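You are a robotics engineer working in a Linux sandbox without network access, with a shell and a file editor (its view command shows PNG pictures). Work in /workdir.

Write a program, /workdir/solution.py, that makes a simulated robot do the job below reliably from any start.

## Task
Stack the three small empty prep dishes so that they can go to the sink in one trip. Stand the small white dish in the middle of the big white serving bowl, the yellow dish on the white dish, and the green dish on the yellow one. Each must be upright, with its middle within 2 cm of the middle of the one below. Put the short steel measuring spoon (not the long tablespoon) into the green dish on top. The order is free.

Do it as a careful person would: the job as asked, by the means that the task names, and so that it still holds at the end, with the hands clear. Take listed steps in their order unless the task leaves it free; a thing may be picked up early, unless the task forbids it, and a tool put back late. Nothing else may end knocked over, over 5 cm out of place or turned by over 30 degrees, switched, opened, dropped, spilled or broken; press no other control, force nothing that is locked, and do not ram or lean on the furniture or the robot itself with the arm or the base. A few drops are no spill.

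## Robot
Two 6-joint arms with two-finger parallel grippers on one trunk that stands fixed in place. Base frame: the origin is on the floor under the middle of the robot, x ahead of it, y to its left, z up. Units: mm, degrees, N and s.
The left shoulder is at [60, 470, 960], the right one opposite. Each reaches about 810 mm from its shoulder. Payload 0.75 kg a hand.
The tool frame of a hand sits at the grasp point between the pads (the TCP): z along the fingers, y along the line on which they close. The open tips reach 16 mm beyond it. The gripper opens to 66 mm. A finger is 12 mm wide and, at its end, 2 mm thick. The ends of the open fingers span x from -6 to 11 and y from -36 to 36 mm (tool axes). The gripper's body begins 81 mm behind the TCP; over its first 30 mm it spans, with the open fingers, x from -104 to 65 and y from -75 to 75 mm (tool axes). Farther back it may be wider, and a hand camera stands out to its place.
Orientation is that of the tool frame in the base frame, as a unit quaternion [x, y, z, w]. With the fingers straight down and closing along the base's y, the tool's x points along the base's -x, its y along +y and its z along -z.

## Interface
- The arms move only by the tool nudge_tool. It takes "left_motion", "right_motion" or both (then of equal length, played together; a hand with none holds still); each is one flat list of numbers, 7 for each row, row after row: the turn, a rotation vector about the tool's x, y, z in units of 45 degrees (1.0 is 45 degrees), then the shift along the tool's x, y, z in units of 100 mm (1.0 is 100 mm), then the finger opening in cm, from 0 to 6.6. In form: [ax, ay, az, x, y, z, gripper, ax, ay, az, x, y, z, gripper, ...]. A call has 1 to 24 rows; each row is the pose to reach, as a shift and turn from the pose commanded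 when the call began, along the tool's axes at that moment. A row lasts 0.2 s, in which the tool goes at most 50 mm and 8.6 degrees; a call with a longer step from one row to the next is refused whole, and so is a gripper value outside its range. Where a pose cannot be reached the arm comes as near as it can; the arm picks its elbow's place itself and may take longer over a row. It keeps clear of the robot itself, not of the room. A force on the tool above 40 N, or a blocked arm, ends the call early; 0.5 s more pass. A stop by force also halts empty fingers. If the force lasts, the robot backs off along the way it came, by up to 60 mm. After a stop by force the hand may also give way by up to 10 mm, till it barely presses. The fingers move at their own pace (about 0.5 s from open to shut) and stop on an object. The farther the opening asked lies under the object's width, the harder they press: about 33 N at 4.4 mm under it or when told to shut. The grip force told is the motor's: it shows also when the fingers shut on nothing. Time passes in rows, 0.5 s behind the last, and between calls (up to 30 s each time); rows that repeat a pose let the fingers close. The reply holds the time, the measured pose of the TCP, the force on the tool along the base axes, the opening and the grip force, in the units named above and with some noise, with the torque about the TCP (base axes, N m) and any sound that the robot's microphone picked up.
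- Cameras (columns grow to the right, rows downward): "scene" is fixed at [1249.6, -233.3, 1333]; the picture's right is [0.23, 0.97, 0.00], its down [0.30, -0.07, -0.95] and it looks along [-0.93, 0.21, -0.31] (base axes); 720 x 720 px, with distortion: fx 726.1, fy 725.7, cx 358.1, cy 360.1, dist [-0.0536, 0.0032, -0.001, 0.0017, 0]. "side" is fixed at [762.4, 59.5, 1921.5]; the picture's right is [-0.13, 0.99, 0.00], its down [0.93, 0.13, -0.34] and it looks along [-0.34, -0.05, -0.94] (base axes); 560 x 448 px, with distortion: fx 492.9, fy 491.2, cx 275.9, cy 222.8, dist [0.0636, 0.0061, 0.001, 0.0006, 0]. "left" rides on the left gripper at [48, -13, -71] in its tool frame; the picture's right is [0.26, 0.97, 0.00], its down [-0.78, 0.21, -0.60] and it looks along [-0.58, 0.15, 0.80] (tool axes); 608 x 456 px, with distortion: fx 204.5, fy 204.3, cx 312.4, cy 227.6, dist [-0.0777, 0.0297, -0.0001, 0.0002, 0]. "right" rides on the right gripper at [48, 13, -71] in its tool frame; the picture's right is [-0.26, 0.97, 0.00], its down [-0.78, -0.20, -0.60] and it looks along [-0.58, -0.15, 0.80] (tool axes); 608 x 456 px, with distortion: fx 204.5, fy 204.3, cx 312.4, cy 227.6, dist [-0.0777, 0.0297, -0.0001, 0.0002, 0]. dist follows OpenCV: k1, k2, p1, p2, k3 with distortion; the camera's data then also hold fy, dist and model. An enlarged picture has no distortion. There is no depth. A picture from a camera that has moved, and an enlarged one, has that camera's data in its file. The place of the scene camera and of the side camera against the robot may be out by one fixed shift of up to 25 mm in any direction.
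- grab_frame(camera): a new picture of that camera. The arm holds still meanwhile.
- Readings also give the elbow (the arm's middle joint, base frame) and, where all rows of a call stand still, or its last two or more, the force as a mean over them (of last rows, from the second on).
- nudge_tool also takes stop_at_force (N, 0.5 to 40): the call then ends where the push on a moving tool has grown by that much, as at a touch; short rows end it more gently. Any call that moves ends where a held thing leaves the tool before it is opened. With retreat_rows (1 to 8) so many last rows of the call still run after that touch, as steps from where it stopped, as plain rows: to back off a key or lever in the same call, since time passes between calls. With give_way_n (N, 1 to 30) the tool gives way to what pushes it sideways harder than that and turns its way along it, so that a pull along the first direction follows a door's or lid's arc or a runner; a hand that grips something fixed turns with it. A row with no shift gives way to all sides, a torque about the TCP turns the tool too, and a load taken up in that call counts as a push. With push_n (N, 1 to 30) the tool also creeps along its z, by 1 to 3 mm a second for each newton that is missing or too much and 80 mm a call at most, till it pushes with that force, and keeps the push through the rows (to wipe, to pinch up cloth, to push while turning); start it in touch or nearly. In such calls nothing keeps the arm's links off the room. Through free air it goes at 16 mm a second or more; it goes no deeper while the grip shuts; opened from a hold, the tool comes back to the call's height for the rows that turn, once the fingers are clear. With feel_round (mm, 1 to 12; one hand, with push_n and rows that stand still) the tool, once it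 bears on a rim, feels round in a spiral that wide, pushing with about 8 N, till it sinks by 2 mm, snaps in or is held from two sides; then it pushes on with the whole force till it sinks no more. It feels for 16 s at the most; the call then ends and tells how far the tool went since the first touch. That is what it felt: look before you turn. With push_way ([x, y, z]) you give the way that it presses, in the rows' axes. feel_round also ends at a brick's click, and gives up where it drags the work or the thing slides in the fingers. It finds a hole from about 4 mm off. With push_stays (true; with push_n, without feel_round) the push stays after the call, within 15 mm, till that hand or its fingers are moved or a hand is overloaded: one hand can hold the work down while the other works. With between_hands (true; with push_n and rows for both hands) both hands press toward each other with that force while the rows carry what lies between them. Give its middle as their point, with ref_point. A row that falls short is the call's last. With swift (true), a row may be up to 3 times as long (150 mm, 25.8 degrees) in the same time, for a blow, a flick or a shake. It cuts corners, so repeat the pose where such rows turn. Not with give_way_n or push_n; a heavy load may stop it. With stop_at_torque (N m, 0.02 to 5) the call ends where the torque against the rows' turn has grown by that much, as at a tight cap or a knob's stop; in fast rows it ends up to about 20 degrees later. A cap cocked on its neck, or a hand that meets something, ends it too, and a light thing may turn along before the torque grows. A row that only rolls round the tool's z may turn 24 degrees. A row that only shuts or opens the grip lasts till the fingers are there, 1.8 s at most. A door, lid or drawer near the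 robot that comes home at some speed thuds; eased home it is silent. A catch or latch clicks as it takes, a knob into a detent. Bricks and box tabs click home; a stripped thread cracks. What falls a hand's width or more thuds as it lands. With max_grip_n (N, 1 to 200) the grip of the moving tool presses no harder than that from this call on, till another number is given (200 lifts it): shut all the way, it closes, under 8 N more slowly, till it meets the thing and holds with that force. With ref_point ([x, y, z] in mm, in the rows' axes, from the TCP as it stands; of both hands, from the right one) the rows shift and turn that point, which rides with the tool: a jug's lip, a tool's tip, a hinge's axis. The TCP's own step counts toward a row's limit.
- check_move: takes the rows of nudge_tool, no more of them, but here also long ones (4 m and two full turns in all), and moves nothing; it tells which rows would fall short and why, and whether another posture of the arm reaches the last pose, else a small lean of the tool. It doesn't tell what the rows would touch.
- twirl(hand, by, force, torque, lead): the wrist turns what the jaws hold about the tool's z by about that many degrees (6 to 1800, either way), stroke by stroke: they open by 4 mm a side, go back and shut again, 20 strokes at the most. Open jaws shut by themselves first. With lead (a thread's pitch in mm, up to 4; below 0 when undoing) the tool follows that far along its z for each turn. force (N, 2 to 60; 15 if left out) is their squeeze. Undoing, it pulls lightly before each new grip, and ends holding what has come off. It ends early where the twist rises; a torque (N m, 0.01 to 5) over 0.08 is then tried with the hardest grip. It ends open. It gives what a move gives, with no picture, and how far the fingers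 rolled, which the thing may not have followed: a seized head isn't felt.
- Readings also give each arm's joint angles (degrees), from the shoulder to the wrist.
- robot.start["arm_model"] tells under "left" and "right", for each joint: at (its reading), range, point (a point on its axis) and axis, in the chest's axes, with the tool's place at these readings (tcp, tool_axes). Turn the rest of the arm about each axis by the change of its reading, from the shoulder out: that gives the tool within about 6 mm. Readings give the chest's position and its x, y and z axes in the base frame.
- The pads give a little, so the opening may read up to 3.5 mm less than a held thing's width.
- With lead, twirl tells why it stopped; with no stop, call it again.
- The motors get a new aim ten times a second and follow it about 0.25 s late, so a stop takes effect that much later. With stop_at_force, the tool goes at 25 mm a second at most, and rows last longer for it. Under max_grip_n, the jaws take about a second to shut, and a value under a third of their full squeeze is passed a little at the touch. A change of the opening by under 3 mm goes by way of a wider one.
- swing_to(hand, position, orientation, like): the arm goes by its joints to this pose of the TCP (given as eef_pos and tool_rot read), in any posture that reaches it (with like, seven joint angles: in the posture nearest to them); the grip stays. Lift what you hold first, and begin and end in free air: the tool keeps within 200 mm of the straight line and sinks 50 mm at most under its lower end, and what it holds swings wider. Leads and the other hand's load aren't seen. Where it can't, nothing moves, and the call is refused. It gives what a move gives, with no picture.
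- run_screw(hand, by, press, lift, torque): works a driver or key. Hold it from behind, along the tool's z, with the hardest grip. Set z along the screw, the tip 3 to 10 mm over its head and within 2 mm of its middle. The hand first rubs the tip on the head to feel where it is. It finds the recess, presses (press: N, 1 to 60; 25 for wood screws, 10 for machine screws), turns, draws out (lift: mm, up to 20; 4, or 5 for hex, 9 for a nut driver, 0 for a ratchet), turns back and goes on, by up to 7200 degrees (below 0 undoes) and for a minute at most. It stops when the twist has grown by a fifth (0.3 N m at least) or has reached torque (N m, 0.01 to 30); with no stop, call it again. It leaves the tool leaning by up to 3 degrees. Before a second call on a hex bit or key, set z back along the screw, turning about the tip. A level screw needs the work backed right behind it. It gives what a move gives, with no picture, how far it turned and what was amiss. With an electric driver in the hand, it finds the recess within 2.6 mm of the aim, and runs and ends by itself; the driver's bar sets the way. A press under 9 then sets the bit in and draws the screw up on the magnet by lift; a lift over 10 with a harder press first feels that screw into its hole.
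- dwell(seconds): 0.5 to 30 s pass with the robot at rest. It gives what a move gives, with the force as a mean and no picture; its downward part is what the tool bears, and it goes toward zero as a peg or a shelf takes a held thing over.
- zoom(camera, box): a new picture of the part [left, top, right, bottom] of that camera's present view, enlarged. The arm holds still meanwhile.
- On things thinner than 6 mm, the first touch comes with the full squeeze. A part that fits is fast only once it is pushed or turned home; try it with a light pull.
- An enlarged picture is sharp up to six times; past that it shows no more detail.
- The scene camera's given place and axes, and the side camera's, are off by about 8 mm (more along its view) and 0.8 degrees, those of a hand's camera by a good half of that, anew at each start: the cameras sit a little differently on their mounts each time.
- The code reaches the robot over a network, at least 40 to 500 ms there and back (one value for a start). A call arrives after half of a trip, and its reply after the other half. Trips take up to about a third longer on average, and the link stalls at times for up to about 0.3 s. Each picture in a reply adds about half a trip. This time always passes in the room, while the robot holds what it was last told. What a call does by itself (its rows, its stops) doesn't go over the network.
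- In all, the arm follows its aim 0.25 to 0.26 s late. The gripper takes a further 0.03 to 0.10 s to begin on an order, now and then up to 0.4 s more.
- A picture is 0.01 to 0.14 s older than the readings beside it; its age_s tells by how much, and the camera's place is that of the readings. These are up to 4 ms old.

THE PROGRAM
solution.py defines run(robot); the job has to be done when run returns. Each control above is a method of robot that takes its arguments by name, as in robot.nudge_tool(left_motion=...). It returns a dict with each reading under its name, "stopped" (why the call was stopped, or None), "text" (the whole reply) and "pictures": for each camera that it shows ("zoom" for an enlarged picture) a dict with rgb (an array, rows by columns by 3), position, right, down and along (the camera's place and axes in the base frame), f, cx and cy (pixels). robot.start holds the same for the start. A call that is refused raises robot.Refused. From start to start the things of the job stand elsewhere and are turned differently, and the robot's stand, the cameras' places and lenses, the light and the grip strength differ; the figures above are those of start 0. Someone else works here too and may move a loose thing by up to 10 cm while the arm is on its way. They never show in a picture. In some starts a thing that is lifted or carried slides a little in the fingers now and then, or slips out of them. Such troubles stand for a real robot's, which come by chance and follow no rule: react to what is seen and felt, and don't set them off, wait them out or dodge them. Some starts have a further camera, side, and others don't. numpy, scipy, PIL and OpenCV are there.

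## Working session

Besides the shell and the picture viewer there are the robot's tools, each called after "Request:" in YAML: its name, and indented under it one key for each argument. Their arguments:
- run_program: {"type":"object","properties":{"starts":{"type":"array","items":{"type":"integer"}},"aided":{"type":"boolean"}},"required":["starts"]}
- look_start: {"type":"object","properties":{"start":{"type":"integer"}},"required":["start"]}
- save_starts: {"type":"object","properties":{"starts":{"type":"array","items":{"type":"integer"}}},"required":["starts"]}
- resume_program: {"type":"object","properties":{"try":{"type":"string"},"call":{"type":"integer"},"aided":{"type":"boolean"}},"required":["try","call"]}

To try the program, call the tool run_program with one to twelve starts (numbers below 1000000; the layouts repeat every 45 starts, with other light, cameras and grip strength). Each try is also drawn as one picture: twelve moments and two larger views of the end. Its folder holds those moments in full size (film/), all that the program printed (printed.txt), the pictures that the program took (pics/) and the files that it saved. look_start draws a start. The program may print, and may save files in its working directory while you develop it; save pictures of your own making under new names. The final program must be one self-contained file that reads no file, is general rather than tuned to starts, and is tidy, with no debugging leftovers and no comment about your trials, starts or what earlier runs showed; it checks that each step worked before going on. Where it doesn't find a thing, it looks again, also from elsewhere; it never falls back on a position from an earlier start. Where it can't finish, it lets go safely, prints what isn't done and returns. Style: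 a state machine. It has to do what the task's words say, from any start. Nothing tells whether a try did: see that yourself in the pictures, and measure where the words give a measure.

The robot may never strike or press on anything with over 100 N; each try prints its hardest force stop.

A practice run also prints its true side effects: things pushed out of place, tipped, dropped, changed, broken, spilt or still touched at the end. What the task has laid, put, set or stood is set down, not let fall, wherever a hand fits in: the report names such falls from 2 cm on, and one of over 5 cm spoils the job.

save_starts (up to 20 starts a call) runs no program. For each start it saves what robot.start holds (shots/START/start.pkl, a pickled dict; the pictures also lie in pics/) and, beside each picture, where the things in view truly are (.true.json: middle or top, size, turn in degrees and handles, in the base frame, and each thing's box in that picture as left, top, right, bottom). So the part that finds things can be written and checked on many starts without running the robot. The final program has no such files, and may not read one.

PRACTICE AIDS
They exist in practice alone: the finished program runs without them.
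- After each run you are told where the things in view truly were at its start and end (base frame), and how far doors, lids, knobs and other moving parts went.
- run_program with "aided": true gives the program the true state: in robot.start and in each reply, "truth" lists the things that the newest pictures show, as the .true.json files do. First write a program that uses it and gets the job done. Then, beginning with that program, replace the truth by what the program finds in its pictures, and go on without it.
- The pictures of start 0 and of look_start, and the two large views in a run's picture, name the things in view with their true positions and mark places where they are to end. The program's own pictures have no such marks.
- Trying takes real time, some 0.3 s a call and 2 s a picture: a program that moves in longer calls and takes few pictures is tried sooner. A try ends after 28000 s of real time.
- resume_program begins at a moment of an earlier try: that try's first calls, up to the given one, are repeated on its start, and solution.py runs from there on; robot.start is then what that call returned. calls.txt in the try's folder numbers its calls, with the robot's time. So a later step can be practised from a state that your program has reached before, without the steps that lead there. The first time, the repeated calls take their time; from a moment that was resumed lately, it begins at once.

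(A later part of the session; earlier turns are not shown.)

```bash
cd /workdir; ls; wc -l src/*.py dev/*.py; cat src/a_geometry.py src/b_arm.py
```

```text
dev
pics
runs
shots
solution.py
src
src_ctx2
start0
   106 src/a_geometry.py
   196 src/b_arm.py
   163 src/c_plan.py
   188 src/d_vision.py
   186 src/e_search.py
   443 src/f_job.py
    51 dev/arm0.py
    56 dev/env.py
    43 dev/exp1.py
    15 dev/exp2.py
    49 dev/exp3.py
    20 dev/exp_spoon.py
    14 dev/exp_truthspoon.py
    55 dev/hook.py
    27 dev/kin.py
    12 dev/lay.py
    12 dev/mont.py
    92 dev/sp.py
     8 dev/sub.py
    19 dev/t1.py
    12 dev/tab.py
    17 dev/tplan.py
    13 dev/tsp.py
   130 dev/vis.py
  1927 total
"""Stack the white, yellow and green dish in the serving bowl and put the measuring spoon on top.

Lengths are in mm and poses are 4 x 4 matrices in the base frame. The frame of a dish or of the bowl
sits in the middle of its rim with z up; that of the spoon sits under its middle, x toward its head.
"""
from contextlib import suppress
from dataclasses import dataclass
from enum import Enum, auto

import cv2
import numpy as np
from scipy.spatial import cKDTree
from scipy.spatial.transform import Rotation

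# ------------------------------------------------------------------------------------------ things

COUNTER = 910.0
DISHES = ("white", "yellow", "green")
DISH_HEIGHT, DISH_RADIUS, DISH_WALL, DISH_DEPTH = 46.0, 44.5, 42.0, 39.0
BOWL_HEIGHT, BOWL_RADIUS, BOWL_DEPTH = 100.0, 125.0, 92.0
# The spoon's head: middle and half axes. Along its handle: x, height, half width.
SPOON_HEAD, SPOON_HEAD_AXES = np.array([44.5, 0.0, 7.0]), np.array([18.0, 15.0, 6.0])
SPOON_HANDLE = np.array([[-62, 1.5, 3], [-52, 3.5, 5.5], [-35, 8, 4.8], [-20, 12.5, 3.8], [3, 17.5, 2.7], [15, 16, 2.8], [27, 10.5, 4]])
# Radius and height of the middle of the wall.
BOWL_SECTION = np.array([[122.5, -3], [117.5, -25], [109.5, -45], [98, -62], [82, -77], [65, -89], [48, -95], [0, -95]])
DISH_SECTION = np.array([[42, -3], [40, -43], [0, -43]])

# ---------------------------------------------------------------------------------------- geometry

AHEAD, LEFT, UP = np.eye(3)
FLAT = np.array([1.0, 1.0, 0.0])


def norm(v):
    return np.linalg.norm(v, axis=-1)


def unit(v):
    return v / np.maximum(norm(v), 1e-9)[..., None]


def shift(v):
    pose = np.tile(np.eye(4), np.shape(v)[:-1] + (1, 1))
    pose[..., :3, 3] = v
    return pose


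def spin(vector):
    """The turn by a rotation vector in radians."""
    pose = shift(np.zeros(np.shape(vector)))
    pose[..., :3, :3] = Rotation.from_rotvec(vector).as_matrix()
    return pose


def turn(axis, degrees):
    return spin(np.multiply.outer(np.radians(degrees), axis))


def place(pose):
    return pose[..., :3, 3]


def apply(pose, points):
    return points @ np.swapaxes(pose[..., :3, :3], -1, -2) + pose[..., None, :3, 3]


def relative(base, pose):
    return np.linalg.inv(base) @ pose


def twist(start, end):
    """The shift and the rotation vector, in base axes, that lead from one pose to another."""
    return np.r_[place(end) - place(start), Rotation.from_matrix(end[:3, :3] @ start[:3, :3].T).as_rotvec()]


def moved(pose, step):
    """The pose shifted and turned about its own origin by a twist."""
    result = spin(step[..., 3:]) @ pose
    result[..., :3, 3] = place(pose) + step[..., :3]
    return result


def lean(pose):
    """Degrees by which a thing is off upright."""
    return np.degrees(np.arccos(np.clip(pose[2, 2], -1, 1)))


def righting(pose):
    """The rotation vector that stands a thing upright."""
    return unit(np.cross(pose[:3, 2], UP)) * np.radians(lean(pose))


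def apart(a, b):
    """Level distance of two poses."""
    return norm((place(a) - place(b)) * FLAT)


def along_handle(x):
    """Points on the middle line of the spoon's handle."""
    return np.stack([x, 0 * x, np.interp(x, *SPOON_HANDLE.T[:2])], -1)


def bearing(v):
    return np.degrees(np.arctan2(v[..., 1], v[..., 0]))


# --------------------------------------------------------------------------------------------- arm

HANDS = ("left", "right")
SIDE = {"left": 1, "right": -1}
SHOULDER = {hand: np.array([60.0, 470.0 * SIDE[hand], 960.0]) for hand in HANDS}
UPPER_ARM, FOREARM, HAND_LENGTH = np.array([60.0, 0.0, 300.0]), 300.0, 199.7
FINGERTIP = np.array([3.5, 0.0, 16.0])
STRETCH = 594.0  # from shoulder to wrist; a straighter arm is hard to steer
JOINT_AXES = np.array([UP, LEFT, LEFT, UP, LEFT, UP])
JOINT_RANGE = np.radians([[-170, -98, 14, -168, 15, -172], [170, 67, 172, 168, 121, 172]])
WIDE_OPEN = 66.0


def wrist_for(hand, pose):
    return place(pose) - HAND_LENGTH * pose[..., :3, 2] - SHOULDER[hand]


def joints_for(hand, pose):
    """Joint angles, elbow up, for one tool pose or many."""
    w = wrist_for(hand, pose)
    upper, kink = norm(UPPER_ARM), np.arctan2(UPPER_ARM[0], UPPER_ARM[2])
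    bend = np.arccos(np.clip((norm(w) ** 2 - upper ** 2 - FOREARM ** 2) / (2 * upper * FOREARM), -1, 1))
    yaw = np.arctan2(w[..., 1], w[..., 0])
    pitch = np.arctan2(norm(w * FLAT), w[..., 2]) - np.arctan2(FOREARM * np.sin(bend), upper + FOREARM * np.cos(bend))
    m = turn(LEFT, -np.degrees(pitch + bend)) @ turn(UP, -np.degrees(yaw)) @ pose
    return np.stack([yaw, pitch - kink, bend + kink, np.arctan2(m[..., 1, 2], m[..., 0, 2]),
                     np.arccos(np.clip(m[..., 2, 2], -1, 1)), np.arctan2(m[..., 2, 1], -m[..., 2, 0])], -1)


def pose_for(hand, joints):
    """The tool pose at these joint angles, and its Jacobian."""
    pose, frames = shift(SHOULDER[hand]), []
    links = np.array([0 * UP, UPPER_ARM, FOREARM * UP, 0 * UP, 0 * UP, HAND_LENGTH * UP])
    for rotation, link in zip(spin(JOINT_AXES * joints[:, None]), shift(links)):
        frames.append(pose)
        pose = pose @ rotation @ link
    axes = np.array([frame[:3, :3] @ axis for frame, axis in zip(frames, JOINT_AXES)])
    return pose, np.vstack([np.cross(axes, place(pose) - place(np.array(frames))).T, axes.T])


class Stopped(Exception):
    """The robot ended a move early."""


class Arm:
    """One arm, steered by its measured pose.

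    Friction leaves each joint behind its command by some slack, to the side it came from. The command
    leads by that slack and by a steady offset; a Kalman filter learns both from where the moves end.
    The reading in turn is off the true pose by a twist, which is learnt from things that stand upright.
    """

    def __init__(self, robot, hand):
        self.robot, self.hand, self.shoulder = robot, hand, SHOULDER[hand]
        self.read(robot.start)
        self.command, self.jaws = self.reading, WIDE_OPEN
        slack = np.radians([0.12, 1.4, 0.55, 0.12, 0.25, 0.08])
        self.model = np.r_[np.zeros(6), slack]
        self.doubt = np.diag(np.r_[[6.0] * 3, [0.02] * 3, 0.3 * slack] ** 2)
        self.misreading, self.misgiving = np.zeros(6), np.diag([7, 0.05, 0.05]) ** 2

    def read(self, reply):
        self.reading = shift(np.array(reply[self.hand + "_eef_pos"], float))
        self.reading[:3, :3] = Rotation.from_quat(reply[self.hand + "_tool_rot"]).as_matrix()
        self.opening = reply[self.hand + "_opening"]

    @property
    def pose(self):
        return moved(self.reading, self.misreading)

    def calibrate(self, seen, level):
        """Learn from a thing that is upright at this level; gives the change to all that the hand sees."""
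        before = self.pose
        x, y, _ = place(seen.pose) - place(before)
        effect = np.array([[1, y, -x], [0, 1, 0], [0, 0, 1]])
        noise = 6 * seen.doubt[2:5, 2:5] + np.diag([2.5, 0.015, 0.015]) ** 2
        gain = self.misgiving @ effect.T @ np.linalg.inv(effect @ self.misgiving @ effect.T + noise)
        self.misreading[2:5] += gain @ np.r_[level - seen.pose[2, 3], righting(seen.pose)[:2]]
        self.misgiving -= gain @ effect @ self.misgiving
        return self.pose @ np.linalg.inv(before)

    # ---- reach

    def wrist(self, pose):
        return wrist_for(self.hand, moved(pose, -self.misreading))

    def joints(self, pose):
        return joints_for(self.hand, moved(pose, -self.misreading))

    def within_reach(self, pose):
        """The pose, drawn level toward the shoulder as far as the arm's length demands."""
        w = self.wrist(pose)
        excess = norm(w * FLAT) - np.sqrt(np.maximum(STRETCH ** 2 - w[..., 2] ** 2, 0))
        return shift(-unit(w * FLAT) * np.maximum(excess, 0)[..., None]) @ pose

    def raised(self, pose, height):
        return self.within_reach(shift(np.multiply.outer(height, UP)) @ pose)

    # ---- steering

    def burden(self, pose):
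        """How the slack of each joint grows with the arm's overhang."""
        return np.r_[1, max(norm((place(pose) - self.shoulder) * FLAT) / 600, 0.6), 1, 1, 1, 1]

    def send(self, poses, **options):
        """Command these poses, one a row."""
        for first in range(0, len(poses), 24):
            rows = []
            for pose in poses[first:first + 24]:
                step = twist(np.eye(4), relative(self.command, pose))
                rows += [*np.degrees(step[3:]) / 45, *step[:3] / 100, self.jaws / 10]
            reply = self.robot.nudge_tool(**{self.hand + "_motion": [float(value) for value in rows]}, **options)
            self.command = pose
            self.read(reply)
            if reply["stopped"]:
                self.command = self.reading
                self.doubt[:6, :6] += np.diag(np.r_[[8.0] * 3, [0.02] * 3] ** 2)
                raise Stopped(reply["stopped"])

    def follow(self, path, touching=False, **options):
        """Lead the joints through these angles. A move that may end in touch teaches nothing."""
        start = last = joints_for(self.hand, self.reading)
        gap, jacobian = twist(self.reading, self.command), pose_for(self.hand, start)[1]
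        slack = self.model[6:] * self.burden(self.reading)
        lead = np.clip(np.linalg.solve(jacobian, gap - self.model[:6]), -slack, slack)
        offset = twist(pose_for(self.hand, start + lead)[0], self.command)
        way, run, poses = np.zeros(6), np.zeros(6), [self.command]
        for joints in path:
            step = np.where(np.abs(joints - last) > np.radians(0.08), joints - last, 0)
            run = np.where(step * way < 0, 0, run) + np.abs(step)
            way, last = np.where(step, np.sign(step), way), last + step
            slack = self.model[6:] * self.burden(pose_for(self.hand, joints)[0])
            lead = np.where(step, way * slack, lead)
            before = poses[-1]
            step = twist(before, moved(pose_for(self.hand, joints + lead)[0], offset))
            count = int(max(norm(step[:3]) / 45, np.degrees(norm(step[3:])) / 8)) + 1
            poses += [moved(before, step * (i + 1) / count) for i in range(count)]
        self.send(poses[1:] + poses[-1:], **options)
        if not touching:
            went = joints_for(self.hand, self.reading) - start
            self.learn(way * ((run > np.radians(0.5)) | (way * went > np.radians(0.15))), np.abs(went[:5]).max())

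    def learn(self, way, distance):
        """Update offset and slack; a joint with no clear way may stand anywhere in its slack."""
        jacobian = pose_for(self.hand, joints_for(self.hand, self.reading))[1] * self.burden(self.reading)
        slack = self.model[6:]
        self.doubt += np.diag(np.r_[[0.5 + 12 * distance] * 3, [0.001 + 0.02 * distance] * 3,
                                    slack * (0.02 + 0.15 * distance)] ** 2)
        effect = np.hstack([np.eye(6), jacobian * way])
        noise = jacobian @ np.diag((slack * np.where(way, 0.12, 1.0)) ** 2) @ jacobian.T
        noise += np.diag(np.r_[[0.3] * 3, [0.001] * 3] ** 2)
        gain = self.doubt @ effect.T @ np.linalg.inv(effect @ self.doubt @ effect.T + noise)
        self.model += gain @ (twist(self.reading, self.command) - effect @ self.model)
        self.model[6:] = np.clip(self.model[6:], 0, np.radians(2.5))
        self.doubt -= gain @ effect @ self.doubt
        self.misgiving += min(distance, 0.5) * np.diag([4, 0.02, 0.02]) ** 2

    def straight(self, start, goal, pace):
        step = twist(start, goal)
        count = int(max(norm(step[:3]), 5 * np.degrees(norm(step[3:]))) / pace) + 1
        return [self.joints(self.within_reach(moved(start, step * (i + 1) / count))) for i in range(count)]

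    def line(self, *goals, pace=20.0, touching=False):
        """Go straight from goal to goal, at so many mm a row."""
        legs = [self.straight(start, goal, pace) for start, goal in zip((self.pose,) + goals, goals)]
        self.follow(sum(legs, []), touching)

    def feel(self, goal):
        """Go slowly toward a goal, till the fingers touch something."""
        with suppress(Stopped):
            self.follow(self.straight(self.pose, goal, 2.0), touching=True, stop_at_force=4.0)

    def settle(self, goal, tolerance=2.0, pace=12.0):
        for _ in range(3):
            self.line(goal, pace=pace)
            if norm(place(goal) - place(self.pose)) < tolerance:
                break

    def swing(self, goal):
        """Go by the joints, which never winds the wrist up, and never dip under the lower end."""
        start, end = self.joints(self.pose), self.joints(goal)
        count = int(np.degrees(np.abs(end - start) * [1.5, 1.5, 1, 1, 1, 0.7]).max() / 3.5) + 2
        floor, path = min(self.pose[2, 3], goal[2, 3]), []
        for share in (1 - np.cos(np.pi * np.arange(1, count + 1) / count)) / 2:
            joints = start + (end - start) * share
            pose = moved(pose_for(self.hand, joints)[0], self.misreading)
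            if pose[2, 3] < floor - 2:
                joints = self.joints(self.raised(pose, floor - pose[2, 3]))
            path.append(joints)
        self.follow(path)

    def grip(self, opening):
        self.jaws = opening
        self.send([self.command] * 4)
```

```bash
cd /workdir; cat src/c_plan.py src/d_vision.py
```

```text
# ---------------------------------------------------------------------------------------- planning

APPROACH_OPENING = 30.0
UNFIT = 100.0  # a plan that costs this much breaks a limit
AROUND = turn(UP, np.arange(0, 360, 5))
SPOON_PINCH = -27.0  # where along the handle
BOWL_PULL = 38.0
BOWL_GRIPS = shift([119, 0, -18]) @ turn(LEFT, 195) @ turn(UP, [-90, 90]) @ shift(-FINGERTIP)


def box_points(low, high):
    grid = np.stack(np.meshgrid(*[np.linspace(a, b, int((b - a) / 16) + 2) for a, b in zip(low, high)]), -1).reshape(-1, 3)
    return grid[(np.isclose(grid, low) | np.isclose(grid, high)).sum(1) >= 2]


def body_points(hand):
    """The edges of the gripper's rail, camera, camera arm, motor and wrist in the tool frame."""
    y = -13 * SIDE[hand]
    boxes = [((-20, -75, -96), (20, 75, -79)), ((45, y - 10, -88), (65, y + 10, -67)), ((20, y - 10, -98), (55, y + 10, -88)),
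             ((-110, -25, -135), (-60, 25, -95)), ((-32, -35, -220), (32, 35, -92))]
    return np.vstack([box_points(*box) for box in boxes])


def finger_corners(opening, behind):
    """For each finger, the four corners of its section at these distances behind the tip."""
    flanks = np.maximum(-1.5 - 0.35 * behind, -29), 8.4 + 0.2 * behind
    faces = 0.35 + 0.1 * behind, np.minimum(2.4 + 0.44 * behind, 23)
    return np.array([[[x, side * (opening / 2 + y), FINGERTIP[2] - behind] for x in flanks for y in faces]
                     for side in (-1, 1)]).transpose(0, 3, 1, 2)


def section_distance(section):
    """Distance to the wall of a round thing, as a table over radius and height."""
    wall = np.vstack([np.linspace(a, b, 40) for a, b in zip(section, section[1:])])
    return cKDTree(wall).query(np.moveaxis(np.mgrid[0:190, -160:60], 0, -1))[0] - 3


BODY = {hand: body_points(hand) for hand in HANDS}
FINGERS = finger_corners(APPROACH_OPENING, np.array([0, 8, 16, 26, 38, 50, 65])).reshape(-1, 3)
WALL_DISTANCE = {"bowl": section_distance(BOWL_SECTION), "dish": section_distance(DISH_SECTION)}
DISH_POINTS = apply(AROUND[::6], np.array([[DISH_RADIUS, 0, 0], [DISH_WALL, 0, -DISH_HEIGHT]])).reshape(-1, 3)
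BOWL_POINTS = apply(AROUND[::2], np.insert(BOWL_SECTION, 1, 0, 1)).reshape(-1, 3)
SPOON_POINTS = np.vstack([SPOON_HEAD + SPOON_HEAD_AXES * np.vstack([AROUND[::6, :3, 0], -UP]), along_handle(np.arange(-62.0, 27, 8))])


def shape_points(name):
    return {"spoon": SPOON_POINTS, "bowl": BOWL_POINTS}.get(name, DISH_POINTS)


def clearance(points, things):
    """The least distance of each set of points from the walls of these bowls and dishes."""
    least = np.full(points.shape[:-2], 60.0)
    for name, pose in things.items():
        if name != "spoon":
            local = points - place(pose)
            radius = np.clip(np.hypot(local[..., 0], local[..., 1]) + 0.5, 0, 189).astype(int)
            height = np.clip(local[..., 2] + 160.5, 0, 219).astype(int)
            least = np.minimum(least, WALL_DISTANCE["bowl" if name == "bowl" else "dish"][radius, height].min(-1))
    return least


def squeeze(room, tight, ample):
    """A cost that grows as the room shrinks from ample to tight, and leaps if there is less."""
    return (np.maximum(ample - room, 0) / (ample - tight)) ** 2 + UNFIT * (room < tight) * (1 + (tight - room) / 10)


def posture_cost(arm, poses):
    joints = arm.joints(poses)
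    margin = np.degrees(np.minimum(joints - JOINT_RANGE[0], JOINT_RANGE[1] - joints)).min(-1)
    return (3 * squeeze(STRETCH - norm(arm.wrist(poses)), 0, 50) + squeeze(margin, 0, 12)
            + 0.1 * joints[..., 5] ** 2 + 0.3 * joints[..., 3] ** 2)


def grips(name):
    """Tool poses in the frame of a thing that hold it, each with a cost.

    A dish is pinched by its wall. The spoon is pinched where its handle is wide and low, for there it does not
    roll over; the fingertips touch the counter and the camera looks at its head.
    """
    options = []
    if name == "spoon":
        for tilt in range(-30, 41, 10):
            for roll in (-16, -8, 0, 8, 16):
                tool = turn(AHEAD, roll) @ turn(LEFT, tilt) @ turn(AHEAD, 180)
                tip = np.array([SPOON_PINCH, 0, 5 * abs(tool[2, 0])]) + 4 * tool[:3, 2] * FLAT
                options.append((shift(tip) @ tool @ shift(-FINGERTIP), (tilt / 20) ** 2 + (roll / 8) ** 2))
    else:
        for side in (-1, 1):
            for tilt in range(10, 56, 3):
                for depth in (18, 15, 12):
                    tip = np.array([depth * np.tan(np.radians(tilt)) / 2, side * DISH_WALL, -depth])
                    cost = ((tilt - 10) / 30) ** 2 + (max(tilt - 45, 0) / 6) ** 2 + ((18 - depth) / 5) ** 2
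                    options.append((shift(tip) @ turn(LEFT, 180 - tilt) @ shift(-FINGERTIP), cost))
    return sorted(options, key=lambda option: option[1])


def berths(name, support, support_name):
    """The poses, with their costs, in which a thing may be let go on its support."""
    if name == "spoon":
        options = []
        for pitch in (38, 48, 58):
            for roll in range(-180, 180, 20):
                lying = shift([8, 0, 20 - DISH_DEPTH]) @ turn(LEFT, pitch) @ turn(AHEAD, roll)
                options.append((lying @ shift(-SPOON_HEAD), ((pitch - 38) / 14) ** 2 + min(abs(roll) / 35, 2) ** 2))
    else:
        height = DISH_HEIGHT - (BOWL_DEPTH if support_name == "bowl" else 0)
        options = [(shift((height + gap) * UP), gap / 2) for gap in (0, 4, 8)]
    poses = np.concatenate([support @ AROUND @ pose for pose, _ in options])
    return poses, np.repeat([cost for _, cost in options], len(AROUND))


def stances(name, pose):
    """The poses that a thing cannot be told from, with their costs."""
    if name == "spoon":
        return pose @ shift(SPOON_PINCH * AHEAD) @ turn(UP, [-8, 0, 8]) @ shift(-SPOON_PINCH * AHEAD), np.array([2.0, 0.0, 2.0])
    return pose @ AROUND, np.zeros(len(AROUND))


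class Planner:
    """Chooses tool poses that the arm reaches well and whose way down from above is free."""

    def __init__(self, arms, things, clutter):
        self.arms, self.things, self.clutter = arms, things, clutter

    def crowding(self, arm, name, tools, grip):
        ways = arm.raised(tools[:, None], np.array([0.0, 12, 25, 40, 60, 85, 120]))
        others = {other: pose for other, pose in self.things.items() if other != name}
        body, fingers = apply(ways, BODY[arm.hand]), apply(ways, FINGERS)
        load = apply(ways[:, 1:] @ np.linalg.inv(grip), shape_points(name))
        room = np.minimum(clearance(body, others), body[..., 2].min(-1) - COUNTER - 5).min(1)
        cost = 4 * squeeze(room, 3, 22) + 2 * squeeze(clearance(fingers, others).min(1), 2, 14)
        return cost + squeeze(clearance(load, others).min(1), 0, 6) + 4 * self.clutter.under(body[:, 0])

    def cheapest(self, arm, name, grip, poses, costs, limit=UNFIT):
        """The best tool pose that holds the thing by this grip in one of these poses, and its cost."""
        tools = poses @ grip
        near = (norm(arm.wrist(tools)) < STRETCH + (0 if limit <= UNFIT else np.inf)) & (tools[:, 2, 2] < 0)
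        if not near.any():
            return None, np.inf
        tools = tools[near]
        costs = costs[near] + posture_cost(arm, tools)
        order, best = np.argsort(costs), (None, np.inf)
        for batch in np.split(order, range(12, len(order), 12)):
            if not costs[batch[0]] < min(best[1], limit):
                break
            total = costs[batch] + self.crowding(arm, name, tools[batch], grip)
            if total.min() < min(best[1], limit):
                best = tools[batch[total.argmin()]], total.min()
        return best

    def transfer(self, name, start, goals):
        """The cheapest way to take a thing from start to one of the goals: cost, hand, grip, pick pose."""
        best = (UNFIT, None, None, None)
        for arm in self.arms.values():
            for grip, cost in grips(name):
                pick, more = self.cheapest(arm, name, grip, *stances(name, start), best[0] - cost)
                if cost + more < best[0]:
                    cost += more + self.cheapest(arm, name, grip, *goals, best[0] - cost - more)[1]
                    if cost < best[0]:
                        best = (cost, arm.hand, grip, pick)
        return best


# ------------------------------------------------------------------------------------------ vision

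# How strongly a step in red, green and blue, and any step in brightness, speaks for an edge of a thing.
EDGE = {"white": (-0.5, -0.5, 1.0, 0.7), "bowl": (-0.5, -0.5, 1.0, 0.4), "yellow": (0.4, 0.4, -0.8, 0.0),
        "green": (-1.3, 0.8, -0.1, 0.0), "bright": (0.4, 0.4, 0.2, 0.0), "dark": (-0.4, -0.4, -0.2, 0.0)}
RIM_ROUNDING, FOOT_RADIUS, SHOULDER_RADIUS, GLAZE_RADIUS = 2.5, 42.5, 43.3, 42.0


def ramp(value, low, high):
    return np.clip((value - low) / (high - low), 0, 1)


class View:
    """A picture with its camera, and a record of what stands in the way."""

    def __init__(self, picture, correction=np.eye(4), arm=None):
        self.arm = arm  # that bears the camera
        self.rgb = cv2.GaussianBlur(np.asarray(picture["rgb"], np.float32), (0, 0), 0.7)
        camera = shift(np.array(picture["position"], float))
        camera[:3, :3] = np.array([picture["right"], picture["down"], picture["along"]]).T
        self.camera = correction @ camera
        self.focal = np.array([picture["f"], picture.get("fy", picture["f"])])
        self.centre = np.array([picture["cx"], picture["cy"]])
        self.distortion = list(picture.get("dist", np.zeros(5)))[:4]
        self.depth = np.full(self.rgb.shape[:2], 1e5, np.float32)
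        self.counter = np.array([1.3, 1.07, 0.63])

    @property
    def eye(self):
        return place(self.camera)

    def project(self, points):
        local = (points - self.eye) @ self.camera[:3, :3]
        x, y = np.moveaxis(np.clip(local[..., :2] / np.maximum(local[..., 2:], 1e-3), -2.5, 2.5), -1, 0)
        k1, k2, p1, p2 = self.distortion
        r = x * x + y * y
        gain = 1 + k1 * np.minimum(r, 4) + k2 * np.minimum(r, 4) ** 2
        return np.stack([x * gain + 2 * p1 * x * y + p2 * (r + 2 * x * x),
                         y * gain + 2 * p2 * x * y + p1 * (r + 2 * y * y)], -1) * self.focal + self.centre

    @staticmethod
    def sample(image, pixels):
        pixels = pixels.astype(np.float32).reshape(len(pixels), -1, 2)
        return cv2.remap(image, pixels[..., 0], pixels[..., 1], cv2.INTER_LINEAR, borderMode=cv2.BORDER_REPLICATE)

    def sees(self, points):
        pixels, size = self.project(points), np.array(self.depth.shape[::-1])
        column, row = np.moveaxis(np.clip(pixels, 0, size - 1).astype(int), -1, 0)
        return ((pixels > 3) & (pixels < size - 4)).all(-1) & (norm(points - self.eye) < self.depth[row, column])

    def cover(self, points):
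        """Note that the convex body with these corners hides what lies behind it."""
        mask = np.zeros(self.depth.shape, np.uint8)
        cv2.fillConvexPoly(mask, cv2.convexHull(self.project(points).astype(np.int32)), 1)
        mask = cv2.dilate(mask, np.ones((7, 7), np.uint8)) > 0
        self.depth[mask] = np.minimum(self.depth[mask], norm(points - self.eye).mean())

    def cover_fingers(self, tool, opening):
        for finger in finger_corners(opening, np.arange(0, 80, 8)):
            for near, far in zip(finger, finger[1:]):
                self.cover(apply(tool, np.vstack([near, far])))


def edge_set(points, tangents, outward, look, keep=slice(None)):
    return np.hstack([points, tangents, outward, np.tile(EDGE[look], (len(points), 1))])[keep]


def outline(name, eye):
    """The edges of a dish or the bowl as seen from eye, in its own frame."""
    distance, height = norm(eye * FLAT), eye[2]
    radial = (turn(UP, bearing(eye) + 2.5) @ AROUND)[:, :3, 0]
    tangent = np.cross(UP, radial)

    def contour(radius, z, toward):
        middle = radial * radius + z * UP
        side = unit(np.cross(tangent, middle - eye))
        side *= np.sign((side * toward).sum(1))[:, None]
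        return middle + RIM_ROUNDING * side, tangent, side

    near = radial @ eye > (BOWL_RADIUS if name == "bowl" else DISH_RADIUS)
    outward = radial - UP * np.where(near, 1, -1)[:, None] * np.sign(height)
    if name == "bowl":
        return edge_set(*contour(BOWL_RADIUS - RIM_ROUNDING, -RIM_ROUNDING, outward), name)
    edges = [edge_set(*contour(FOOT_RADIUS - RIM_ROUNDING, RIM_ROUNDING - DISH_HEIGHT, radial - UP), name,
                      near != (height < -DISH_HEIGHT))]
    if name == "white":
        edges.append(edge_set(*contour(DISH_WALL, -RIM_ROUNDING, radial + UP), name, near != (height > 0)))
        edges.append(edge_set(*contour(DISH_WALL, -RIM_ROUNDING, UP - radial), "bright", near & (height > 5)))
    else:
        inward = UP * np.where(near, 1, -1)[:, None] - radial
        edges.append(edge_set(radial * GLAZE_RADIUS, tangent, inward, name, near | (height > 0.35 * distance)))
    if distance > DISH_RADIUS + 15:
        z = np.r_[-4, -7, np.linspace(-14, 4 - DISH_HEIGHT, 9)]
        radius = np.interp(z, [-DISH_HEIGHT, -10, -8], [FOOT_RADIUS, SHOULDER_RADIUS, DISH_RADIUS])
        for side in (-1, 1):
            normal = turn(UP, bearing(eye) + side * np.degrees(np.arccos(radius / distance)))[:, :3, 0]
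            points = normal * radius[:, None] + z[:, None] * UP
            at_rim = points + (eye - points) * (-z / np.maximum(height - z, 1))[:, None]
            edges.append(edge_set(points, np.tile(UP, (len(z), 1)), normal, name,
                                  (norm(at_rim * FLAT) > DISH_RADIUS - 0.5) | (height < 0)))
    return np.vstack(edges)


def fingertip_outline(view, tool, opening):
    """The edges of both fingertips in the tool frame."""
    edges = []
    for finger in finger_corners(opening, np.array([0, 24])):
        corners = finger.reshape(-1, 3)
        hull = cv2.convexHull(view.project(apply(tool, corners)).astype(np.float32), returnPoints=False)[:, 0]
        for a, b in zip(corners[hull], corners[np.roll(hull, 1)]):
            if max(a[2], b[2]) > FINGERTIP[2] - 1:
                points = a + (b - a) * np.linspace(0.12, 0.88, int(norm(b - a) / 1.5))[:, None]
                edges.append(edge_set(points, 0 * points + b - a, points - corners.mean(0), "dark"))
    return np.vstack(edges)


def edge_offsets(view, pose, edges, reach):
    """Search across each edge: its normal in the picture, the pixels to the best step, and how clear that is."""
    points, tangents, outward = (edges[:, i:i + 3] for i in (0, 3, 6))
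    pixels = view.project(apply(pose, points))
    along = unit(view.project(apply(pose, points + 0.2 * unit(tangents))) - pixels)
    across = along[:, ::-1] * [1, -1]
    across *= np.sign(((view.project(apply(pose, points + 0.2 * unit(outward))) - pixels) * across).sum(1))[:, None]
    steps = np.arange(-reach - 1.5, reach + 1.6, 0.5)
    line = pixels[:, None] + across[:, None] * steps[:, None]
    profile = sum(view.sample(view.rgb, line + along[:, None] * side) for side in (-1.5, 0, 1.5)) / 3
    change = (profile[:, :-4] - profile[:, 4:]) / (profile.mean((1, 2), keepdims=True) + 10)
    response = (change / view.counter * edges[:, None, 9:12]).sum(2) + edges[:, 12:] * np.abs(change.mean(2))
    left, middle, right, steps = response[:, :-2], response[:, 1:-1], response[:, 2:], steps[3:-3]
    peaks = np.maximum(middle, 0) * (middle >= left) * (middle >= right)
    best = np.arange(len(edges)), (peaks * np.exp(-(steps / reach) ** 2)).argmax(1)
    fine = (right - left)[best] / np.maximum((2 * middle - left - right)[best], 1e-6) / 4
    return across, steps[best[1]] + np.clip(fine, -0.5, 0.5), peaks[best] ** 2 / (peaks[best] ** 2 + 0.06 ** 2)


@dataclass
class Sighting:
    pose: np.ndarray
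    quality: float  # the share of the visible outline that lies on an edge in the picture
    score: float
    doubt: np.ndarray = None  # the covariance of the pose, as a twist


def fit_edges(view, edges_for, guess, doubt, start, reaches=(8, 6, 4, 3, 2, 2)):
    """Move an outline from start onto the picture's edges. doubt: mm and degrees by which guess may be off."""
    stiffness = 1 / np.r_[doubt[:3], np.radians([doubt[3], doubt[3], 0.01])] ** 2
    pose = start
    for reach in reaches:
        edges = edges_for(pose)
        if len(edges) < 14:
            return None
        across, offset, clarity = edge_offsets(view, pose, edges, reach)
        points = apply(pose, edges[:, :3])
        moves = [*np.eye(3), *[np.cross(axis, points - place(pose)) / 50 for axis in np.eye(3)]]
        slopes = np.stack([((view.project(points + 0.1 * move) - view.project(points)) * across).sum(1) for move in moves], 1)
        slopes *= [10, 10, 10, 500, 500, 500]
        back, spread, step = twist(pose, guess), max(reach / 3, 0.6), np.zeros(6)
        for width in (3, 1.5, 1, 1):
            weight = clarity / (1 + ((offset - slopes @ step) / (width * spread)) ** 2) ** 2 / (2 * spread) ** 2
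            covariance = np.linalg.inv(slopes.T * weight @ slopes + np.diag(stiffness))
            step = covariance @ (slopes.T * weight @ offset + stiffness * back)
        pose = moved(pose, step)
    support = (clarity * np.exp(-((offset - slopes @ step) / 1.2) ** 2)).sum()
    return Sighting(pose, support / len(edges), support / (len(edges) + 12) - 0.01 * stiffness @ (back - step) ** 2, covariance)


def best_fit(view, edges_for, guess, doubt, step):
    """The best fit from starts all round the guess, so many mm from it."""
    offsets = np.vstack([np.zeros(3), step * np.eye(3), -step * np.eye(3), 1.2 * step * (np.mgrid[:2, :2, :2].reshape(3, -1).T * 2 - 1)])
    fits = [fit_edges(view, edges_for, guess, doubt, shift(offset) @ guess) for offset in offsets]
    return max((fit for fit in fits if fit), key=lambda fit: fit.score, default=Sighting(guess, 0.0, 0.0))


def track(view, name, guess, millimetres=10.0, degrees=4.0):
    """Measure a dish or the bowl near its guessed pose."""
    def edges_for(pose):
        edges = outline(name, place(relative(pose, view.camera)))
        return edges[view.sees(apply(pose, edges[:, :3]))]

    return best_fit(view, edges_for, guess, [millimetres] * 3 + [degrees], min(0.6 * millimetres, 7))


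def fingertips(view, tool, opening):
    """Where the picture shows the tool to be."""
    edges = fingertip_outline(view, tool, opening)
    return best_fit(view, lambda pose: edges, tool, [6, 6, 6, 0.01], 4)
```

```bash
cd /workdir; cat src/e_search.py
```

```text
# ------------------------------------------------------------------------------------------ search

WORK_AREA = (180, 830), (-640, 640)


def counter_grid(step, area=WORK_AREA):
    """Points on the counter, as rows along x and columns along y."""
    (x0, x1), (y0, y1) = area
    return np.stack(np.broadcast_arrays(*np.ogrid[x0:x1:step, y0:y1:step], COUNTER), -1)


def counter_colour(view):
    """The counter's colour in this camera, free of its brightness."""
    points = counter_grid(12, ((330, 720), (-420, 420))).reshape(-1, 3)
    colours = view.sample(view.rgb, view.project(points[view.sees(points)]))[:, 0] + 3
    return np.median(colours / colours.mean(1, keepdims=True), 0)


def colour_maps(view):
    """How surely each pixel is white, yellow, green or bare counter, judged against the counter's colour."""
    red, green, blue = np.moveaxis(np.log((view.rgb + 3) / view.counter), -1, 0)
    light = view.rgb.mean(2) / np.percentile(view.rgb.mean(2), 85)
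    white = ramp(blue - red, 0.04, 0.16) * ramp(blue - red, 0.8, 0.6) * ramp(green - red, 0.32, 0.2)
    maps = {"white": white * ramp(light, 0.15, 0.3), "bowl": white * ramp(light, 0.45, 0.65),
            "yellow": ramp(red - blue, 0.5, 0.9), "green": ramp(green - red, 0.18, 0.35),
            "bare": ramp(blue - red, 0.2, 0.1) * ramp(blue - red, -0.42, -0.3) * ramp(np.abs(green - red), 0.15, 0.1) * ramp(light, 0.25, 0.4)}
    return {colour: share.astype(np.float32) for colour, share in maps.items()}


def ring(radius, z, degrees):
    return turn(UP, np.array(degrees, float))[:, :3, 0] * radius + z * UP


def colour_match(view, name, middles):
    """How well the colours fit an upright dish or bowl with the middle of its rim at each of these points."""
    maps = colour_maps(view)
    facing = shift(middles) @ turn(UP, bearing(view.eye - middles))

    def share(colour, *rings):
        points = apply(facing, np.vstack(rings))
        seen = view.sees(points)
        values = view.sample(maps[colour], view.project(points))
        return np.where(seen.mean(1) > 0.35, (values * seen).sum(1) / np.maximum(seen.sum(1), 1), 0.5)

    far, near = range(90, 271, 30), range(-60, 61, 20)
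    if name == "bowl":
        inside = share("bowl", ring(108, 0, range(0, 360, 15)), ring(75, 0, range(0, 360, 30)))
        return inside * (1 - share("white", ring(142, 0, far), ring(142, -BOWL_HEIGHT, near)))
    wall = share(name, *[ring(43, z, range(-50, 51, 25)) for z in (-8, -22, -36)])
    beyond = share(name, ring(57, 0, far), ring(57, -DISH_HEIGHT, near))
    if name == "white":
        wall *= 1 - np.minimum(2 * sum(share(other, ring(44, -3, range(-100, 101, 20))) for other in DISHES[1:]), 1)
    return share("white", ring(30, 0, range(0, 360, 40))) * wall * (1 - beyond)


def search(view, name, level, slack=10.0, area=WORK_AREA):
    """Find a dish or the bowl anywhere in the picture, its rim near this level; None if it is not there."""
    middles = counter_grid(12 if name == "bowl" else 7, area).reshape(-1, 3) * FLAT + level * UP
    middles = middles[view.sees(middles)]
    if not len(middles):
        return None
    match, found = colour_match(view, name, middles), []
    for _ in range(3):
        if match.max() < 0.35:
            break
        middle = middles[match.argmax()]
        match[norm(middles - middle) < 40] = 0
        seen = track(view, name, shift(middle), slack, 4)
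        seen.score *= colour_match(view, name, place(seen.pose)[None])[0]
        if seen.score > 0.25 and abs(seen.pose[2, 3] - level) < 3 * slack and lean(seen.pose) < 12:
            found.append(seen)
    return max(found, key=lambda seen: seen.score, default=None)


STATIONS = np.r_[np.arange(-56.0, 23, 6), -76, -86, -96]  # along the handle, and where a longer one would go on
SURROUNDINGS = np.vstack([SPOON_HEAD - 26 * AROUND[9:64:6, :3, 0]] + [along_handle(STATIONS[:12:2]) + side * LEFT for side in (-13, 13)])


def spoon_match(view, poses):
    """How well the picture shows a spoon in each of these poses, for its head and for its handle.

    Steel is bluer than the counter, and brighter or darker as it happens to mirror.
    """
    eye = place(relative(poses, view.camera))[:, None]

    def probe(points):
        world = apply(poses, points + 0 * eye)
        colours = np.log(view.sample(view.rgb, view.project(world)) + 8)
        return colours[..., 2] - colours[..., 0], colours.mean(-1), view.sees(world)

    def contrast(inner, outer):
        return inner[0] - outer[0], np.abs(inner[1] - outer[1]), inner[2] & outer[2]

    def mean(values, seen):
        return (values * seen).sum(1) / np.maximum(seen.sum(1), 0.7 * seen.shape[1])

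    sight = unit((eye - SPOON_HEAD) / SPOON_HEAD_AXES)
    sideways = unit(np.cross(sight, AHEAD))
    cos, sin = AROUND[::4, :2, 0].T[..., None]
    rim = SPOON_HEAD_AXES * (cos * sideways + sin * np.cross(sight, sideways))
    outer = probe(SPOON_HEAD + rim + 3 * unit(rim))
    blue, bright, seen = contrast(probe(SPOON_HEAD + rim - 3 * unit(rim)), outer)
    filled = contrast(probe(SPOON_HEAD + 0.4 * rim), outer)[0]
    head = mean(0.35 * np.tanh(blue / 0.15) + 0.15 * np.tanh(bright / 0.2) + 0.5 * np.tanh(filled / 0.2), seen)

    line = along_handle(STATIONS)
    across = unit(np.cross(eye - line, AHEAD)) * (np.interp(STATIONS, *SPOON_HANDLE.T[::2]) + 3)[:, None]
    middle = probe(line)
    blue, bright, seen = np.minimum(contrast(middle, probe(line - across)), contrast(middle, probe(line + across)))
    ridge = np.tanh(np.maximum(blue, -0.02) / 0.08 + bright / 0.2)
    return head, mean(ridge[:, :-3], seen[:, :-3]) - 0.5 * np.maximum(mean(ridge[:, -3:], seen[:, -3:]) - 0.15, 0)


def climb(score, state, steps):
    """The state near this one that scores best, and its score."""
    moves = np.stack(np.meshgrid(*[(0, -1, 1)] * len(steps)), -1).reshape(-1, len(steps)) * steps
    for scale in np.geomspace(1, 0.25, 7):
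        scores = score(state + scale * moves)
        state = state + scale * moves[scores.argmax()]
    return state, scores.max()


def lying_spoon(states):
    """Poses of the spoon on the counter, from the x and y of its head, its bearing and its roll."""
    x, y, heading, roll = np.moveaxis(states, -1, 0)
    sin, cos = np.sin(np.radians(roll)), np.cos(np.radians(roll))
    height = COUNTER + np.hypot(SPOON_HEAD_AXES[1] * sin, SPOON_HEAD[2] * cos)
    return (shift(np.stack([x, y, height], -1)) @ turn(UP, heading) @ turn(LEFT, -4 * np.minimum(1 - cos, 1))
            @ turn(AHEAD, roll) @ shift(-SPOON_HEAD))


def find_spoon(view, area=WORK_AREA):
    """Find the short spoon: a bluish oval on bare counter, with a handle of the right length."""
    grid = counter_grid(2, area) + SPOON_HEAD[2] * UP
    pixels, seen, bare = view.project(grid), view.sees(grid), colour_maps(view)["bare"]
    colours = np.log(view.sample(view.rgb, pixels) + 8)
    blue = cv2.GaussianBlur(colours[..., 2] - colours[..., 0], (0, 0), 3)
    round_about = np.sort([np.roll(blue, np.round(15 * way).astype(int), (0, 1)) for way in AROUND[::6, :2, 0]], 0)
    clear = cv2.blur(view.sample(bare, pixels) * seen, (41, 41)) / (cv2.blur(1.0 * seen, (41, 41)) + 0.05)
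    blob = (blue - round_about[-4]) * seen * ramp(clear, 0.3, 0.6)
    peaks = (blob == cv2.dilate(blob, np.ones((13, 13)))) & (blob > 0.04)

    def score(states):
        poses = lying_spoon(states)
        points = apply(poses, SURROUNDINGS)
        in_view = view.sees(points)
        alone = ramp((view.sample(bare, view.project(points)) * in_view).sum(1) / (in_view.sum(1) + 1), 0.4, 0.8)
        return np.sqrt(np.maximum(spoon_match(view, poses), 0.01).prod(0)) * (0.3 + 0.7 * alone) - 0.04 * (1 - poses[:, 2, 2])

    found = []
    for x, y, _ in grid[peaks][np.argsort(-blob[peaks])][:10]:
        states = np.array([[x, y, heading, roll] for heading in range(0, 360, 3) for roll in (0, -50, 50, 180)])
        state, quality = climb(score, states[score(states).argmax()], np.array([2.5, 2.5, 2.5, 15]))
        found += [Sighting(lying_spoon(state), quality, quality)] * int(quality > 0.5)
    return max(found, key=lambda seen: seen.score, default=None)


class Clutter:
    """A map of where the counter is bare (0), taken up (1) or not seen yet (NaN)."""
    STEP = 5

    def __init__(self):
        self.grid = counter_grid(self.STEP)
        self.taken = np.full(self.grid.shape[:2], np.nan, np.float32)

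    def add(self, view):
        grey = np.log(view.rgb.mean(2) + 8)
        wiry = ramp(np.abs(grey - cv2.GaussianBlur(grey, (0, 0), 2)), 0.04, 0.08)
        taken = cv2.dilate(np.maximum(1 - colour_maps(view)["bare"], wiry), np.ones((3, 3)))
        seen = view.sees(self.grid) & (norm(self.grid - view.eye) < 650)
        self.taken = np.fmin(self.taken, np.where(seen, view.sample(taken, view.project(self.grid)), np.nan))

    def crowded(self, radius, unseen):
        """For each cell, the worst within so many mm."""
        disc = cv2.getStructuringElement(cv2.MORPH_ELLIPSE, (2 * int(radius / self.STEP) + 1,) * 2)
        return cv2.dilate(cv2.blur(np.nan_to_num(self.taken, nan=unseen), (3, 3)), disc)

    def under(self, points):
        """How likely each set of points is to meet something that lies on the counter."""
        cells = np.clip((points - self.grid[0, 0])[..., :2] / self.STEP + 0.5, 0, np.array(self.taken.shape) - 1).astype(int)
        return (self.crowded(10, 0.3)[cells[..., 0], cells[..., 1]] * ramp(points[..., 2] - COUNTER, 80, 55)).max(-1)

    def free_spots(self, radius):
        return self.grid[self.crowded(radius, 1.0) < 0.5]
```

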